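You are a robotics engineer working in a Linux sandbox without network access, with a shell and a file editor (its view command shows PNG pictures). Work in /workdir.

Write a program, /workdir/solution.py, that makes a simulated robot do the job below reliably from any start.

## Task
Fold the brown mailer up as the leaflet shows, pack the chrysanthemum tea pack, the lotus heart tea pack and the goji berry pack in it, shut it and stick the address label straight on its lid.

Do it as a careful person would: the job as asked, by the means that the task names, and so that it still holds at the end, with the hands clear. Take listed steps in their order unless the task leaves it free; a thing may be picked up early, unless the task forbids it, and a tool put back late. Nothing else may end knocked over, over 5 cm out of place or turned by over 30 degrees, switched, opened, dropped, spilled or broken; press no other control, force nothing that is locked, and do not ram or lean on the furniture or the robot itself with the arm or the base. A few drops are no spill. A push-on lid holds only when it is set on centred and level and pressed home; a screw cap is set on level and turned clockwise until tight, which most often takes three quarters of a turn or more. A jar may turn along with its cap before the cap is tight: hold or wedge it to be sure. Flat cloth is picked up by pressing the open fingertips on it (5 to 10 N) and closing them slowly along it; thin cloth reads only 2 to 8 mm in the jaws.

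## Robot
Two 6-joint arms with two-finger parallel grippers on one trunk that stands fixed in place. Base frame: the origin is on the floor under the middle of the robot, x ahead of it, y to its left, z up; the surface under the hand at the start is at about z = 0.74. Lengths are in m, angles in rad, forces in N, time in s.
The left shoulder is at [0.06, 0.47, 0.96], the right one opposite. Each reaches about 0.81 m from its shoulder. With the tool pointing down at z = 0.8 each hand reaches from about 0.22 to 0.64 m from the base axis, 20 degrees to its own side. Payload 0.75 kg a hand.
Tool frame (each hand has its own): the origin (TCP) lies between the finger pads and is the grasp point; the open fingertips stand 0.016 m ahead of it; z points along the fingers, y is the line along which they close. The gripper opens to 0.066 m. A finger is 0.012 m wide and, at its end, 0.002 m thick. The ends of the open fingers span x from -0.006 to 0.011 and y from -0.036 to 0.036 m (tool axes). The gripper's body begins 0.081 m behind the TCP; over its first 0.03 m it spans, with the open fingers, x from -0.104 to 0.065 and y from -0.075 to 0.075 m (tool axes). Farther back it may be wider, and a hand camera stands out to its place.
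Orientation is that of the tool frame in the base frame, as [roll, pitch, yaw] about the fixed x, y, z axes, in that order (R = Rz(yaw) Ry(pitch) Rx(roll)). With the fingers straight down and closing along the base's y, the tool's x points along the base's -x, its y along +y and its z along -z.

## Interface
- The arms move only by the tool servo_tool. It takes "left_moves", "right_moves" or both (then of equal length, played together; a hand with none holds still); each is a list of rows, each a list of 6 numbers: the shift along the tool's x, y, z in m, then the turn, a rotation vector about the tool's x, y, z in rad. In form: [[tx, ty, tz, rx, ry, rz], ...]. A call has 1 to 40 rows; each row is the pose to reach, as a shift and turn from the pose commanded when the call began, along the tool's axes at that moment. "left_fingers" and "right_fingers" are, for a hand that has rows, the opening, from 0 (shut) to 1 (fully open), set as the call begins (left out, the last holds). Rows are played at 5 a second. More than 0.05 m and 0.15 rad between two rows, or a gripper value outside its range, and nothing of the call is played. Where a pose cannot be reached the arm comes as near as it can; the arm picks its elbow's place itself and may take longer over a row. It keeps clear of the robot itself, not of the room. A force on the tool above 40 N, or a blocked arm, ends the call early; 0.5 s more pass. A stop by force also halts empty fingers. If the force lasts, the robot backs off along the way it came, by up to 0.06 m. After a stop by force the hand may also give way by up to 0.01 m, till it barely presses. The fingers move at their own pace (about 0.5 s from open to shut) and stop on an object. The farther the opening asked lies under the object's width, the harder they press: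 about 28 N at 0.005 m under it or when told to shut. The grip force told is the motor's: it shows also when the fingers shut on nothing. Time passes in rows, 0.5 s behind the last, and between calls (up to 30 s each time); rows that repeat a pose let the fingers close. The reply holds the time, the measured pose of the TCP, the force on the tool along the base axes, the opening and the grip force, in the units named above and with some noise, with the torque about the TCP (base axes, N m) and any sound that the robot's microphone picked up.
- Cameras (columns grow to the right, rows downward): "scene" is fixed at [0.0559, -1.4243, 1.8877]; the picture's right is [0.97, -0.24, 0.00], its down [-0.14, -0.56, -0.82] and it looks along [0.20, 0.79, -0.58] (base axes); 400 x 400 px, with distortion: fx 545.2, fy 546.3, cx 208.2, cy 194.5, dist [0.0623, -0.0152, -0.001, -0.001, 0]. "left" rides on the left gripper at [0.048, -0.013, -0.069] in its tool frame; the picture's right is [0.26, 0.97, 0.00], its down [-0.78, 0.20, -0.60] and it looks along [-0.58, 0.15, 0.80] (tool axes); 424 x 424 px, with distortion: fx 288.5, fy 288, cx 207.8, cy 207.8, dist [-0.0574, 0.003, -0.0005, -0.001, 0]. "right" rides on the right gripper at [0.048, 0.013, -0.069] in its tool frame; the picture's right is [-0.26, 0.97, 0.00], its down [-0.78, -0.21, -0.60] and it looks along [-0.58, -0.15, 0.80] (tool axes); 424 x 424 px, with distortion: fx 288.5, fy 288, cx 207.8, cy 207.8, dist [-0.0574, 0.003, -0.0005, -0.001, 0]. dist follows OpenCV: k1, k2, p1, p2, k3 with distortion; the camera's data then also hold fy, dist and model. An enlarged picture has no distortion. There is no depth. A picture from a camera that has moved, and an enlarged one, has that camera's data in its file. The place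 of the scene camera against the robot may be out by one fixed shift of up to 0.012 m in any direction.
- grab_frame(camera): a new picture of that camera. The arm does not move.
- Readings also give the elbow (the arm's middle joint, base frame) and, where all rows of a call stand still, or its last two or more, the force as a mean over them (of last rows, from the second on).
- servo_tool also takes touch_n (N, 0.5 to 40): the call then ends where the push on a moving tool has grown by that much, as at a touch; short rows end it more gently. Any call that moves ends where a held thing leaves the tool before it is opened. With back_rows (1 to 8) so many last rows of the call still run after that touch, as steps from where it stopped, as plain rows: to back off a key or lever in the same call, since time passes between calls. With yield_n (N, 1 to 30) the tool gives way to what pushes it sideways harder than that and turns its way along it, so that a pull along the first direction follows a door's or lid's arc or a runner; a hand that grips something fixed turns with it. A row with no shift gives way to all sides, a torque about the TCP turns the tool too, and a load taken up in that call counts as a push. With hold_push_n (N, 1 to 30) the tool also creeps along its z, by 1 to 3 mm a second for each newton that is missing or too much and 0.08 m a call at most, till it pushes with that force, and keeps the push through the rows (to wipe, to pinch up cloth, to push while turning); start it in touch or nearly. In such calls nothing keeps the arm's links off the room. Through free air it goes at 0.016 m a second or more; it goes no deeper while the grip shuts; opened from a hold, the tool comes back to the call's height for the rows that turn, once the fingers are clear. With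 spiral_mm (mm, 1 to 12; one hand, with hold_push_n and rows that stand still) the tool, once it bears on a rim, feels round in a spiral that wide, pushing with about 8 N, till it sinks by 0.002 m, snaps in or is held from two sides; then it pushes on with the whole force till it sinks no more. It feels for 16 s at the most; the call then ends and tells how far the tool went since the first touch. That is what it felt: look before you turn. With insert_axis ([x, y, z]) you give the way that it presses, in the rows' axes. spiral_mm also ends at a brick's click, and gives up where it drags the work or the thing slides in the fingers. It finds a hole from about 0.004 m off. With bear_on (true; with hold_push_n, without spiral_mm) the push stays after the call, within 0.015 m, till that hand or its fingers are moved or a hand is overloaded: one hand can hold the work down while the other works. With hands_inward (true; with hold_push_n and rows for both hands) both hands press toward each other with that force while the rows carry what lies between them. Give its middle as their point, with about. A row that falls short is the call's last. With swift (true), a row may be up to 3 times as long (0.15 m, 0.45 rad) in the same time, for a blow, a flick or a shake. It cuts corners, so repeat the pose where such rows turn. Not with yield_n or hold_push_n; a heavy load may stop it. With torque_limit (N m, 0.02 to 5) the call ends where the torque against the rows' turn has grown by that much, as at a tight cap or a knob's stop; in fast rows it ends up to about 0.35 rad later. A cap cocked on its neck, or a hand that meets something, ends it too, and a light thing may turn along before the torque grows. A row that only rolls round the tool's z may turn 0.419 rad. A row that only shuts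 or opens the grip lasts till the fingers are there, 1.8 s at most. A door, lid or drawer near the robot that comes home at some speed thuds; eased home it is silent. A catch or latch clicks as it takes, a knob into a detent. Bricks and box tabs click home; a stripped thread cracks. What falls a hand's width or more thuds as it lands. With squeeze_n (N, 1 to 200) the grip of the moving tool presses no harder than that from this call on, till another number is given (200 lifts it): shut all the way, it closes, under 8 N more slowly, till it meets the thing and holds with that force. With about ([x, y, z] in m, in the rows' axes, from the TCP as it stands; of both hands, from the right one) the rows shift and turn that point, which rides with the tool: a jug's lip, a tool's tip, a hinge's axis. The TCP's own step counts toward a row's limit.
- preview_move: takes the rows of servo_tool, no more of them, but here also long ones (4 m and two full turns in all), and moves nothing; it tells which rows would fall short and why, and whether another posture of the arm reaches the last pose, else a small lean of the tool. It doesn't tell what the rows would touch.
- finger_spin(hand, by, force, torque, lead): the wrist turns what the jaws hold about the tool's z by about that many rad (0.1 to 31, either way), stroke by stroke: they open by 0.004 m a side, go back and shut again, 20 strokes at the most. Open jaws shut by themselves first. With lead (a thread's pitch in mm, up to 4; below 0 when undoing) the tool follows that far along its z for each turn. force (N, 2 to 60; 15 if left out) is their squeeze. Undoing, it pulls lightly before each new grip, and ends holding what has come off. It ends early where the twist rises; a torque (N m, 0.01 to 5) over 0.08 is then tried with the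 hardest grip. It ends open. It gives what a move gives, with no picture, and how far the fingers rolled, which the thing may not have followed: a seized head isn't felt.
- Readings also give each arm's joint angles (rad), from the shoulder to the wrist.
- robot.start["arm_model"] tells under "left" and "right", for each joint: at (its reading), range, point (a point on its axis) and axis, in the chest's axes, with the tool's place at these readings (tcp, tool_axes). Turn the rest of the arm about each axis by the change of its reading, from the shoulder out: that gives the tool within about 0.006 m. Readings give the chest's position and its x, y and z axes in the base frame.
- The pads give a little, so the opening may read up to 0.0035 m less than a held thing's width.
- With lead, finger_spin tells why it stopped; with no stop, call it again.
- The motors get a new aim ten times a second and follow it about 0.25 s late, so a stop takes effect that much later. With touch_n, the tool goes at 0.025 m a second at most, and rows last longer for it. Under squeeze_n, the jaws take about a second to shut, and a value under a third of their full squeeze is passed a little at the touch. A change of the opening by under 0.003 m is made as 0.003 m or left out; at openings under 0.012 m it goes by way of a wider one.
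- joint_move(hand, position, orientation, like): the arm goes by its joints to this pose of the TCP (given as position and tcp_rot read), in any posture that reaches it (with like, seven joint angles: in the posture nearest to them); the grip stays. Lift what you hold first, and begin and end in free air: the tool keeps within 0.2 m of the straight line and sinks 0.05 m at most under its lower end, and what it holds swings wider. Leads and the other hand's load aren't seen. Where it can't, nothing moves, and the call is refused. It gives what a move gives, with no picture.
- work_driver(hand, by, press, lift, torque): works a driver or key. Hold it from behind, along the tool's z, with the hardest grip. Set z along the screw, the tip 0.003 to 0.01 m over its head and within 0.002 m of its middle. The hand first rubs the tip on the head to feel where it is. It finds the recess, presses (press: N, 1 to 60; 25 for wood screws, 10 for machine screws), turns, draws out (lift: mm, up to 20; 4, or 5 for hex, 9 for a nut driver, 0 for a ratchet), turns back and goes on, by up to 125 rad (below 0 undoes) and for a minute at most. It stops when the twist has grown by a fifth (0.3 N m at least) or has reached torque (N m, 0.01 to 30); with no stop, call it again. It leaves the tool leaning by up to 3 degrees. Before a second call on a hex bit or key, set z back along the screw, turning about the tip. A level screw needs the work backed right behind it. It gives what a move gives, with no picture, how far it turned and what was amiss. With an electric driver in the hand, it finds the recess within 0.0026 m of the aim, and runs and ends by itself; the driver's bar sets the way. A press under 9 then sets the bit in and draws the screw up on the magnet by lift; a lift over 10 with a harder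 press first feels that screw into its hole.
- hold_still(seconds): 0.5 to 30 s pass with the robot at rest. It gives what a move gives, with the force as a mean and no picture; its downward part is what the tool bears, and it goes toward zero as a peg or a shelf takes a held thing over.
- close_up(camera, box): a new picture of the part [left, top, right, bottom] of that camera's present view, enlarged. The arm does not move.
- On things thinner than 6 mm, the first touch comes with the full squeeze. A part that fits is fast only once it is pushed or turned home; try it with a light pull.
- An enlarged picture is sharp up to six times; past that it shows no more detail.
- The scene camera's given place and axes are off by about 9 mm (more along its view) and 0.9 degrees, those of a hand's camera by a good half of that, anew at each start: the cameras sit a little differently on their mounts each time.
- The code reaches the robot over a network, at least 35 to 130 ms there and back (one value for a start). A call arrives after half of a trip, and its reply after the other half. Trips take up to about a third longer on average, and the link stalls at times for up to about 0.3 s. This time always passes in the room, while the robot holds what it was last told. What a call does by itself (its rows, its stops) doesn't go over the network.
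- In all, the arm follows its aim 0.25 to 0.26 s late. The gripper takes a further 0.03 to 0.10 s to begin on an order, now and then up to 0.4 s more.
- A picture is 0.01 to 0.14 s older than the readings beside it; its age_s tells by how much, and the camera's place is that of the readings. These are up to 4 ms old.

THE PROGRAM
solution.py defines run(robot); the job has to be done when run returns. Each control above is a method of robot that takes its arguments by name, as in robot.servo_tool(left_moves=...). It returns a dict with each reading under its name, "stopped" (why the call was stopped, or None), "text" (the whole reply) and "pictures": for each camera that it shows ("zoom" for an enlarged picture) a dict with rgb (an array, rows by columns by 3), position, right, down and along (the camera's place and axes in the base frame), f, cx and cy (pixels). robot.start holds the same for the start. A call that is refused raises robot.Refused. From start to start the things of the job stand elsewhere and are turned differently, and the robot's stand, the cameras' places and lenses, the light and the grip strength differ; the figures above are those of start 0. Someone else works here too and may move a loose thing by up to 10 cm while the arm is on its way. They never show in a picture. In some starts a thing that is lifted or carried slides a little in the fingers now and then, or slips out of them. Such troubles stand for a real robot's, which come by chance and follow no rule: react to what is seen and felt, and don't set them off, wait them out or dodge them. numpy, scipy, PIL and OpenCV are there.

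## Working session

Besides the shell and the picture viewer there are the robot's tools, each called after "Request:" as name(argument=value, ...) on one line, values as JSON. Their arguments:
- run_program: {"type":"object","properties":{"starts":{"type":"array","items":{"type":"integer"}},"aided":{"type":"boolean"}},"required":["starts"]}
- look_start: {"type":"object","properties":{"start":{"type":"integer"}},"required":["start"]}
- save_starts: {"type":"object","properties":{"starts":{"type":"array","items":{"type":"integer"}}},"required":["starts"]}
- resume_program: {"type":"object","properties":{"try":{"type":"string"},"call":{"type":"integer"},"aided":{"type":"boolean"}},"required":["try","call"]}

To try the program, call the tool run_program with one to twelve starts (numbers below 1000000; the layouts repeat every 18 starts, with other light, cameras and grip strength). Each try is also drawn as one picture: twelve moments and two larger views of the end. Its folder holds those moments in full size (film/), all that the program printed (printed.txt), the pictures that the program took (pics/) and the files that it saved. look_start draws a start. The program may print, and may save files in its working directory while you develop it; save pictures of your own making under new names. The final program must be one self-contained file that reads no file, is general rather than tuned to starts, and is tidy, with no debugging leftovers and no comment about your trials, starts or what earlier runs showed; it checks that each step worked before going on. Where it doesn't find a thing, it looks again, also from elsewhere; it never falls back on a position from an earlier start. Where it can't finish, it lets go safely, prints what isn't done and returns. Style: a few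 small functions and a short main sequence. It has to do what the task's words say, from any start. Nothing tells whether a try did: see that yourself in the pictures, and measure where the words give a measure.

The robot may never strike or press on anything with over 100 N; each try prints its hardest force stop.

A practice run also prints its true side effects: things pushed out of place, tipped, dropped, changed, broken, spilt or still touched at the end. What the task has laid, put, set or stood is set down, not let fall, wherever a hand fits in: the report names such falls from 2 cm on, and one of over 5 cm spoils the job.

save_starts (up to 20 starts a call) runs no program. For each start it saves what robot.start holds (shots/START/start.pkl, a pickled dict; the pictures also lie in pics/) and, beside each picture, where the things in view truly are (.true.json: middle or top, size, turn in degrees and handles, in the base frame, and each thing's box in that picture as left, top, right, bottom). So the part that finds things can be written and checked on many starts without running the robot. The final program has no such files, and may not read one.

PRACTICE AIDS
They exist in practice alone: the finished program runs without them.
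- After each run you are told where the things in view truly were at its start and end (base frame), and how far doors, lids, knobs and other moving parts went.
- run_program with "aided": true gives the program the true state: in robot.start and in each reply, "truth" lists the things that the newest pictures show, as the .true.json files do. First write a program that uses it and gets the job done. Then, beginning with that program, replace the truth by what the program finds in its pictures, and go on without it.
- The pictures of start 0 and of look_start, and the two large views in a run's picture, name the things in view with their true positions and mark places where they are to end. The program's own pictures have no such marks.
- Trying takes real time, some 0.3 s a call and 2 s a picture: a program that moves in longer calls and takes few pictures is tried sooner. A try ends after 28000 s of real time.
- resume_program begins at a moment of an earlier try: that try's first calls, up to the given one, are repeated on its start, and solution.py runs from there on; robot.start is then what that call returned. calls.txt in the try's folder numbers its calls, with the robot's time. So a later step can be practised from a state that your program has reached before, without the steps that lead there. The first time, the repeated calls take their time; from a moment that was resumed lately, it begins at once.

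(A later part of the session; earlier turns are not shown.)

```bash
cd /workdir; ls runs | tail -15; grep '!!\|reach:' runs/074*/log.txt | cut -c1-220 | head -80
```

```text
073_start33
073_start35
073_start57
074_start10
074_start18
074_start19
074_start22
074_start23
074_start24
074_start25
074_start26
074_start27
074_start30
074_start31
074_start34
runs/074_start25/log.txt:!! #119 lift the front wall: stopped in row 1 (left hand): the force on the tool passed its limit at 40 N (the readings are from after the stop); the commanded pose is now the measured one
runs/074_start27/log.txt:!! #115 lift the front wall: stopped in row 1 (left hand): the force on the tool passed its limit at 40 N (the readings are from after the stop); the commanded pose is now the measured one
runs/074_start27/log.txt:!! #539 pack the goji berry pack: stopped in row 5 (left hand): the held thing left the tool; the commanded pose is now the measured one
```

```bash
cd /workdir; cat mk.sh; wc -l src/*
```

```text
#!/bin/bash
# mk.sh [stop label] : dev build;  mk.sh final : the program alone
cd /workdir
if [ "$1" = final ]; then cat src/*.py > solution.py; else cat src/*.py dev/h.py > solution.py; [ -n "$1" ] && echo "STOP = '$1'" >> solution.py; [ -n "$2" ] && cat $2 >> solution.py; fi
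python3 -m py_compile solution.py && python3 -m pyflakes solution.py 2>/dev/null | head; true
  385 src/a_motion.py
  101 src/b_model.py
  253 src/c_track.py
  212 src/d_find.py
  614 src/e_fold.py
  235 src/f_main.py
 1800 total
```

```bash
cd /workdir; cat src/a_motion.py src/b_model.py
```

```text
"""Folds the mailer, packs the three tea packs, shuts the lid and sticks the label on it.

Poses are 4 x 4 matrices in the base frame, in m. Points on the mailer and on other things are given in mm in the
thing's own frame: u from the front wall toward the lid, v to the left, z up. Angles of creases are in degrees.
"""
import contextlib
import copy
import itertools

import cv2
import numpy as np
from numpy import degrees, radians
from numpy.linalg import inv, norm
from scipy.spatial.transform import Rotation

TABLE = 0.74
U, V, UP = np.eye(3)
NO_PUSH = np.zeros(3)
TIP = np.array([0.003, 0, 0.0155])
FULL_OPENING = 66


class Trouble(Exception):
    """A move or a step did not go as planned."""


# ---------------------------------------------------------------- geometry

def turn(axis, angle):
    return cv2.Rodrigues(np.asarray(axis, float) * angle)[0]


def pose(axes=np.eye(3), origin=(0, 0, 0)):
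    matrix = np.eye(4)
    matrix[:3, :3], matrix[:3, 3] = axes, origin
    return matrix


def from_twist(twist):
    return pose(turn(twist[3:], 1), twist[:3])


def to_twist(matrix):
    return np.r_[matrix[:3, 3], Rotation.from_matrix(matrix[:3, :3]).as_rotvec()]


def apply(matrix, points):
    return np.asarray(points) @ matrix[:3, :3].T + matrix[:3, 3]


def unit(vector):
    return np.asarray(vector, float) / norm(vector)


def shifted(matrix, shift):
    return pose(origin=shift) @ matrix


def on_table(x, y, yaw=0):
    return pose(turn(UP, radians(yaw)), [x, y, TABLE])


def yaw_of(matrix):
    return degrees(np.arctan2(matrix[1, 0], matrix[0, 0]))


def heading(azimuth, dip=0):
    azimuth, dip = radians([azimuth, dip])
    return np.array([np.cos(azimuth) * np.cos(dip), np.sin(azimuth) * np.cos(dip), -np.sin(dip)])


def tool_axes(along, across):
    """Tool axes with z along the given way and x as near as can be to across."""
    z = unit(along)
    x = unit(across - z * np.dot(across, z))
    return np.column_stack([x, np.cross(z, x), z])


def tool_at(frame, place, along, across, point=TIP):
    """The tool pose that puts a point of the tool on a place (mm) of a frame."""
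    axes = tool_axes(along, across)
    return frame @ pose(axes, np.array(place) / 1000 - axes @ point)


def between(start, end, step=0.025, angle=0.12, count=1):
    """At least count evenly spaced poses after start, up to end."""
    rotation, shift = to_twist(inv(start) @ end)[3:], end[:3, 3] - start[:3, 3]
    count = int(np.ceil(max(count, norm(shift) / step, norm(rotation) / angle)))
    return [pose(start[:3, :3] @ turn(rotation, t), start[:3, 3] + shift * t) for t in np.arange(1, count + 1) / count]


# ---------------------------------------------------------------- arms

JOINT_RANGE = np.array([[-3.054, -1.815, 0.035, -3.054, -1.8326, -3.054], [3.054, 1.2217, 3.1067, 3.054, 2.199, 3.054]])
JOINT_STIFFNESS = np.array([160, 260, 400, 70, 110, 20])
UPPER_ARM, FOREARM, HAND = np.array([0.0595, 0, 0.3]), 0.3, 0.1998


class Arm:
    """One arm: its kinematics, a model of its soft joints, and moves given as true poses of the tool.

    A goal is a pose, or a pair of a pose and the force (N, base axes) with which the fingertip is to push there.
    """

    def __init__(self, rig, name, side):
        self.rig, self.name, self.side = rig, name, side
        self.shoulder = np.array([0.06, side * 0.47, 0.96])
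        self.offsets, self.bias = np.zeros(6), np.zeros(6)
        axes = [[0.256 * side, -0.7758, -0.5767], [0.9667, 0.2055 * side, 0.1525 * side], [0, -0.5966, 0.8026]]
        self.mount = pose(Rotation.from_matrix(axes).as_matrix(), [0.0478, -0.0127 * side, -0.0696])
        self.holding = False
        self.settle()

    def chain(self, q):
        """The tool's pose, the elbow and the wrist at these joint angles."""
        upper = turn(UP, -self.side * q[0]) @ turn(V, q[1])
        fore = upper @ turn(V, q[2])
        axes = fore @ turn(UP, -self.side * q[3]) @ turn(V, q[4]) @ turn(UP, -self.side * q[5])
        elbow = self.shoulder + upper @ UPPER_ARM
        wrist = elbow + FOREARM * fore[:, 2]
        return pose(axes, wrist + HAND * axes[:, 2]), elbow, wrist

    def forward(self, q):
        return self.chain(q)[0]

    def inverse(self, goal, near=None):
        """Joint angles for a tool pose: those nearest to near, or else with the wrist bent the usual way."""
        wrist = goal[:3, 3] - HAND * goal[:3, 2] - self.shoulder
        upper, crook = norm(UPPER_ARM), np.arctan2(UPPER_ARM[0], UPPER_ARM[2])
        cosine = (wrist @ wrist - upper ** 2 - FOREARM ** 2) / (2 * upper * FOREARM)
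        if abs(cosine) > 1:
            raise Trouble(f'out of the {self.name} arm\'s reach')
        waist, bend = np.arctan2(wrist[1], wrist[0]), np.arccos(cosine)
        rise = np.arctan2(norm(wrist[:2]), wrist[2]) - np.arctan2(FOREARM * np.sin(bend), upper + FOREARM * cosine)
        rest = (turn(UP, waist) @ turn(V, rise + bend)).T @ goal[:3, :3]
        signs = np.array([-self.side, 1, 1, -self.side, 1, -self.side])
        both = [signs * [waist, rise - crook, bend + crook, np.arctan2(k * rest[1, 2], k * rest[0, 2]),
                         k * np.arccos(np.clip(rest[2, 2], -1, 1)), np.arctan2(k * rest[2, 1], -k * rest[2, 0])]
                for k in (1, -1)]
        if near is None:
            return both[0]
        return min((near + (q - near + np.pi) % (2 * np.pi) - np.pi for q in both), key=lambda q: abs(q - near).sum())

    def room(self, q):
        """How far (rad) these joint angles are from the nearest end of a joint's range."""
        return min((q - self.offsets - JOINT_RANGE[0]).min(), (JOINT_RANGE[1] - q + self.offsets).min())

    def ease_of(self, goal):
        """How far (rad) a pose is from the joints' ends and from a straight wrist; below 0 if out of reach."""
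        try:
            q = self.inverse(goal)
        except Trouble:
            return -1
        return min(self.room(q), q[4])

    def jacobian(self, q):
        tip = apply(self.forward(q), TIP)
        return np.array([apply(self.forward(q + 1e-6 * step), TIP) - tip for step in np.eye(6)]).T / 1e-6

    def slack(self, q):
        """By how much (rad) each joint trails its command through friction, and by how much it sags."""
        tool, elbow, wrist = self.chain(q)
        masses = 0.6 * elbow + 0.375 * (elbow + wrist) + 0.9 * (wrist + 0.1 * tool[:3, 2]) - 2.25 * self.shoulder
        load = 9.81 * masses @ turn(UP, -self.side * q[0])[:, 0]
        return np.array([2.5, 7 + 1.6 * load, 7, 2.5, 3.5, 2.5]) / 1000, np.array([0, 4.5 + 2.4 * load, 5.5, -2.3, 0, 0]) / 1000

    def reading(self, what):
        return np.array(self.rig.reply[f'{self.name}_{what}'])

    def read_pose(self):
        return pose(Rotation.from_euler('xyz', self.reading('tcp_rot')).as_matrix(), self.reading('position'))

    def joints(self):
        """The joint angles as read, refined by the finer reading of the tool's pose."""
        coarse = np.delete(self.reading('joint angles'), 2)
        try:
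            fine = self.inverse(self.read_pose(), coarse)
        except Trouble:
            return coarse
        return fine if abs(fine - coarse).max() < 0.02 else coarse

    def actual(self):
        return self.forward(self.joints() + self.offsets)

    def goal(self):
        return self.forward(self.aim + self.offsets)

    def miss(self):
        return apply(self.goal(), TIP) - apply(self.actual(), TIP)

    def opening(self):
        return 1000 * float(self.reading('width'))

    def at(self, frame, place, lean_u, lean_v, azimuth, point=TIP):
        """The tool on a place with its body leaning by these slopes; all is mirrored for the right arm."""
        mirror = np.array([1, self.side, 1])
        return tool_at(frame, place * mirror, [-lean_u, -lean_v, -1] * mirror, heading(azimuth) * mirror, point * mirror)

    def way_in(self, frame, vector):
        """A direction given in a frame, mirrored for the right arm, in base axes."""
        return frame[:3, :3] @ (vector * np.array([1, self.side, 1]))

    def settle(self):
        """Makes the commanded pose equal to the pose as read, so that later rows start from a known pose."""
        position, angles = self.reading('position').round(4), self.reading('tcp_rot').round(3)
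        self.command = pose(Rotation.from_euler('xyz', angles).as_matrix(), position)
        self.aim = self.joints() + self.slack(self.joints())[1]
        self.way, self.push, self.settled = np.zeros(6), NO_PUSH, False
        with contextlib.suppress(Trouble):
            self.rig.call('joint_move', hand=self.name, position=position.tolist(), orientation=angles.tolist())
            self.settled = True

    def commands(self, path):
        """For each pair of joint angles and push: the pose to command, and the arm's state once it is there."""
        aim, way, push, rows = self.aim, self.way, self.push, []
        for q, force in path:
            give = self.jacobian(q).T / JOINT_STIFFNESS[:, None]
            q = q - self.offsets
            way = np.clip(way + (q - aim + 0.15 * give @ (force - push)) / 0.003, -1, 1)
            aim, push = q, force
            friction, sag = self.slack(q)
            rows.append((self.forward(q + give @ push + friction * way - sag + self.bias), aim, way, push))
        return rows

    def reaching(self, goal, near=None):
        """Joint angles for a pose. If it lies too far out, the tool leans toward the shoulder about its tip."""
        tip = apply(goal, TIP)
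        axis = unit(np.cross(goal[:3, 2], tip - self.shoulder))
        for lean in np.arange(0, 0.3, 0.01):
            axes = turn(axis, lean) @ goal[:3, :3]
            with contextlib.suppress(Trouble):
                q = self.inverse(pose(axes, tip - axes @ TIP), near)
                if q[1] - self.offsets[1] < JOINT_RANGE[1, 1] - 0.05 and q[2] > 0.3:
                    return q
        raise Trouble(f'out of the {self.name} arm\'s reach')

    def checked(self, q):
        """The joint angles with the wrist's roll kept a little inside its range, if they are within reach."""
        roll = np.clip(q[5], JOINT_RANGE[0, 5] + 0.05, JOINT_RANGE[1, 5] - 0.05)
        if abs(roll - q[5]) > 0.4 or self.room(np.r_[q[:5], 0]) < 0:
            raise Trouble(f'beyond a joint\'s range in the {self.name} arm')
        return np.r_[q[:5], roll]

    def line(self, goals, step=0.025):
        """The path that runs straight through the goals."""
        start, q, push, path = self.goal(), self.aim + self.offsets, self.push, []
        for goal in goals:
            end, force = goal if isinstance(goal, tuple) else (goal, NO_PUSH)
            poses = between(start, end, step, count=max(1, norm(force - push) / 6))
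            for i, middle in enumerate(poses, 1):
                q = self.checked(self.reaching(middle, q))
                path.append((q, push + (force - push) * i / len(poses)))
            start, push = end, force
        return path

    def swing(self, goals):
        """The path on which the joints turn evenly from goal to goal."""
        start, path, shares = self.aim + self.offsets, [], np.linspace(0, 1, 41)
        for goal in goals:
            end = self.reaching(goal)
            end = self.checked(np.r_[end[:5], (end[5] + 3) % (2 * np.pi) - 3])
            poses = [self.forward(start + (end - start) * t) for t in shares]
            steps = np.array([to_twist(inv(a) @ b) for a, b in zip(poses, poses[1:])])
            rows = np.r_[0, np.maximum(norm(steps[:, :3], axis=1) / 0.04, norm(steps[:, 3:], axis=1) / 0.135).cumsum()]
            marks = np.linspace(0, rows[-1], int(rows[-1]) + 2)[1:]
            path += [(start + (end - start) * t, NO_PUSH) for t in np.interp(marks, rows, shares)]
            start = end
        return path

    def go(self, *goals, step=0.025, **options):
        self.rig.go({self: goals}, step, **options)

    def fly(self, *goals, **options):
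        self.rig.fly({self: goals}, **options)

    def grip(self, opening, rows=3, **options):
        self.go(*[(self.goal(), self.push)] * rows, opening=opening, **options)

    def take_card(self):
        self.grip(0, 4, squeeze_n=200)
        if not 0.9 < self.opening() < 5:
            raise Trouble('the jaws did not shut on the card')

    def learn(self, gain):
        error = np.clip(self.aim - self.joints() - 0.002 * self.way, -0.01, 0.01)
        self.bias = np.clip(self.bias + gain * error, -0.012, 0.012)

    def trim(self):
        """In free air, takes out what is left between the goal and the place reached."""
        for _ in range(2):
            if norm(self.miss()) < 0.002:
                return
            error = self.aim - self.joints()
            self.learn(0.7 * (self.way * np.sign(error) > 0.9))
            self.way = np.where(abs(error) > 0.003, np.sign(error), self.way)
            self.go((self.goal(), self.push))

    def rise(self, height=0.1):
        self.go(shifted(self.goal(), 0.008 * UP), shifted(self.goal(), height * UP))

    def bear(self, force):
        """Presses down until the force reads as asked, or as hard as the arm will so near the robot's body."""
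        for _ in range(6):
            short, goal, push = force - self.reading('ft_force')[2], self.goal(), self.push
            if abs(short) < 3:
                return
            try:
                self.go((goal, push - np.clip(0.7 * short, -8, 10) * UP))
            except Trouble:
                return self.go((goal, push))

    def touch_down(self, goal, force):
        """Comes down on the surface at the goal and presses on it."""
        self.go(shifted(goal, 0.012 * UP))
        self.go(shifted(goal, 0.002 * UP), (shifted(goal, 0.002 * UP), -min(6, force / 2) * UP), step=0.006)
        self.bear(force)

    def crease(self, normal, rounds=8):
        """Keeps the fingertip on its goal against a crease that slowly gives, with 27 N at most."""
        for _ in range(rounds):
            more = min(np.clip(800 * self.miss() @ normal, -4, 4), 27 + self.reading('ft_force') @ normal)
            self.go((self.goal(), self.push + more * normal))


class Rig:
    """The robot with its two arms."""

    def __init__(self, robot):
        self.robot, self.reply, self.clicks = robot, robot.start, 0
        self.arms = self.left, self.right = Arm(self, 'left', 1), Arm(self, 'right', -1)
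        self.left.other, self.right.other = self.right, self.left

    def call(self, name, **arguments):
        try:
            reply = getattr(self.robot, name)(**arguments)
        except self.robot.Refused as refusal:
            raise Trouble(f'{name} was refused: {refusal}') from None
        if 'left_position' in reply:
            self.reply = reply
        self.clicks += str(reply.get('heard')).count('click')
        return reply

    def wait(self, seconds):
        self.call('hold_still', seconds=seconds)

    def go(self, goals, step=0.025, **options):
        self.play({arm: arm.line(poses, step) for arm, poses in goals.items()}, **options)

    def fly(self, goals, **options):
        for arm in goals:
            if not arm.settled or norm(arm.miss()) > 0.02:
                arm.settle()
        paths = {arm: arm.swing(poses) for arm, poses in goals.items()}
        self.play(paths, **options)
        for arm, path in paths.items():
            arm.learn(0.3 * (abs(path[-1][0] - path[-3:][0][0]) > 0.01))

    def play(self, paths, opening=None, **options):
        """Plays the arms' paths together; the opening (mm) is set as they begin."""
        length = max(map(len, paths.values()))
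        plans = {arm: arm.commands(path + path[-1:] * (length - len(path))) for arm, path in paths.items()}
        if opening is not None:
            options.update({f'{arm.name}_fingers': min(1, opening / FULL_OPENING) for arm in paths})
        rows, last = [], {arm: arm.command for arm in paths}
        for i in range(length):
            count = max(len(between(last[arm], plans[arm][i][0], 0.048, 0.145)) for arm in paths)
            parts = [between(last[arm], plans[arm][i][0], 1, 4, count) for arm in paths]
            rows += [(i, dict(zip(paths, poses))) for poses in zip(*parts)]
            last = rows[-1][1]
        for first in range(0, len(rows), 40):
            part = rows[first:first + 40]
            moves = {f'{arm.name}_moves': [to_twist(inv(arm.command) @ row[arm]).tolist() for _, row in part] for arm in paths}
            reply = self.call('servo_tool', **moves, **options)
            for arm in paths:
                arm.command = part[-1][1][arm]
                _, arm.aim, arm.way, arm.push = plans[arm][part[-1][0]]
            stop = reply['stopped'] or ('out of reach' in reply['text'] and 'a pose was out of reach')
            if stop:
                harmless = 'left the tool' in stop and not any(arm.holding for arm in paths)
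                for arm in paths if harmless else self.arms:
                    arm.settle()
                if not harmless:
                    raise Trouble(stop)
                done = part[min(int(stop.split('row ')[1].split()[0]), len(part)) - 1][0]
                return self.play({arm: path[min(done, len(path) - 1):] for arm, path in paths.items()}, **options)


# ---------------------------------------------------------------- the mailer's shape

def mailer_panels():
    """For each panel of the flat blank: its parent, a point of its crease, the way out from it, and its outline."""
    def mirrored(half):
        return half + [(u, -v) for u, v in half[::-1]]

    panels = {
        'base': (None, None, None, mirrored([(-59, 98.2), (59, 98.2)])),
        'front': ('base', (-59, 0), (-1, 0), mirrored([(-113, 0.1), (-115, 6.5), (-119, 10), (-124, 11), (-124, 95), (-59, 95)])),
        'back': ('base', (59, 0), (1, 0), mirrored([(59, 95), (124, 95)])),
        'lid': ('back', (124, 0), (1, 0), mirrored([(124, 87), (238.7, 87)])),
        'tuck': ('lid', (238.7, 0), (1, 0), mirrored([(238.7, 82.5), (275, 82.5), (282.3, 81), (290.4, 75.8), (295, 69), (297.3, 60)])),
    }
    ear = [(62.6, 95), (62.6, 146), (66.5, 150), (106, 150), (120.3, 124.3), (122, 95)]
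    wing = [(126.5, 87), (128.2, 96.5), (131.7, 105), (138, 114), (148, 124.3), (162, 135), (174.6, 142.8), (211.7, 142.8), (232, 87)]
    for side, name in ((1, 'left'), (-1, 'right')):
        for panel, parent, crease, outline in (
                ('front ear', 'front', 95, [(-u, v) for u, v in ear[::-1]]),
                ('back ear', 'back', 95, ear),
                ('wing', 'lid', 87, wing),
                ('outer', 'base', 98.2, [(-60.4, 98.2), (-60.4, 163.4), (60.4, 163.4), (60.4, 98.2)]),
                ('top', f'{name} outer', 163.4, [(-56.4, 163.4), (-56.1, 170.2), (56.1, 170.2), (56.4, 163.4)]),
                ('inner', f'{name} top', 170.2, [(-56.1, 170.2), (-53.3, 233.5), (53.3, 233.5), (56.1, 170.2)])):
            panels[f'{name} {panel}'] = (parent, (0, side * crease), (0, side), [(u, side * v) for u, v in outline[::side]])
    return panels


PANELS = mailer_panels()
NAMES = list(PANELS)
CARD = 0.003


def crease_line(name):
    """A point (m) and the axis of a panel's crease in the flat blank."""
    _, point, out, _ = PANELS[name]
    return np.array([point[0] / 1000, point[1] / 1000, CARD / 2]), np.array([out[1], -out[0], 0.])


def folded(angles):
    """For each panel, the transform from the flat blank to its place at these crease angles."""
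    frames = {'base': np.eye(4)}
    for name in NAMES[1:]:
        point, axis = crease_line(name)
        axes = turn(axis, radians(angles.get(name, 0)))
        frames[name] = frames[PANELS[name][0]] @ pose(axes, point - axes @ point)
    return frames


def spot(angles, panel, u, v, z=0):
    """Where a point of the flat blank lies when it is folded to these angles."""
    return apply(folded(angles)[panel], np.array([u, v, z]) / 1000) * 1000


def carries(name, panel):
    """Whether the panel moves when the crease of that name is folded."""
    return panel is not None and (panel == name or carries(name, PANELS[panel][0]))


def panel_map():
    """The number of the panel at each mm of the flat blank, which lies round the middle of this picture."""
    picture = np.full((640, 640), -1, np.int16)
    for i, name in enumerate(NAMES):
        cv2.fillPoly(picture, [np.int32((np.array(PANELS[name][3]) + 320) * 8)], i, shift=3)
    return picture


PANEL_MAP = panel_map()


def panel_at(points):
    cells = np.clip(np.nan_to_num(points[..., :2]) * 1000 + 320.5, 0, 639).astype(int)
    return PANEL_MAP[cells[..., 1], cells[..., 0]]


def outline_points(outline, spacing):
    """Evenly spaced points (m) on a clockwise outline (mm), and the way out at each."""
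    points, outward = [], []
    corners = np.c_[np.array(outline, float), np.zeros(len(outline))]
    for start, end in zip(corners, np.roll(corners, -1, 0)):
        count = int(round(norm(end - start) / spacing))
        points += [(start + (end - start) * (i + 0.5) / count) / 1000 for i in range(count)]
        outward += [np.cross(UP, unit(end - start))] * count
    return np.array(points), np.array(outward)


def mailer_edges():
    """Points on the panels' edges, the way out, the panel, and the panel whose crease it is (0 at a cut edge)."""
    edges = []
    for i, name in enumerate(NAMES):
        points, outward = outline_points(PANELS[name][3], 5)
        for point, out, beyond in zip(points, outward, panel_at(points + 0.002 * outward)):
            joined = beyond >= 0 and (PANELS[NAMES[beyond]][0] == name or PANELS[name][0] == NAMES[beyond])
            edges.append((point, out, i, max(i, beyond) if joined else 0))
    return [np.array(column) for column in zip(*edges)]


EDGE_POINT, EDGE_OUT, EDGE_PANEL, EDGE_CREASE = mailer_edges()
CARRIES = np.array([[carries(name, panel) for name in NAMES[1:]] for panel in NAMES])
```

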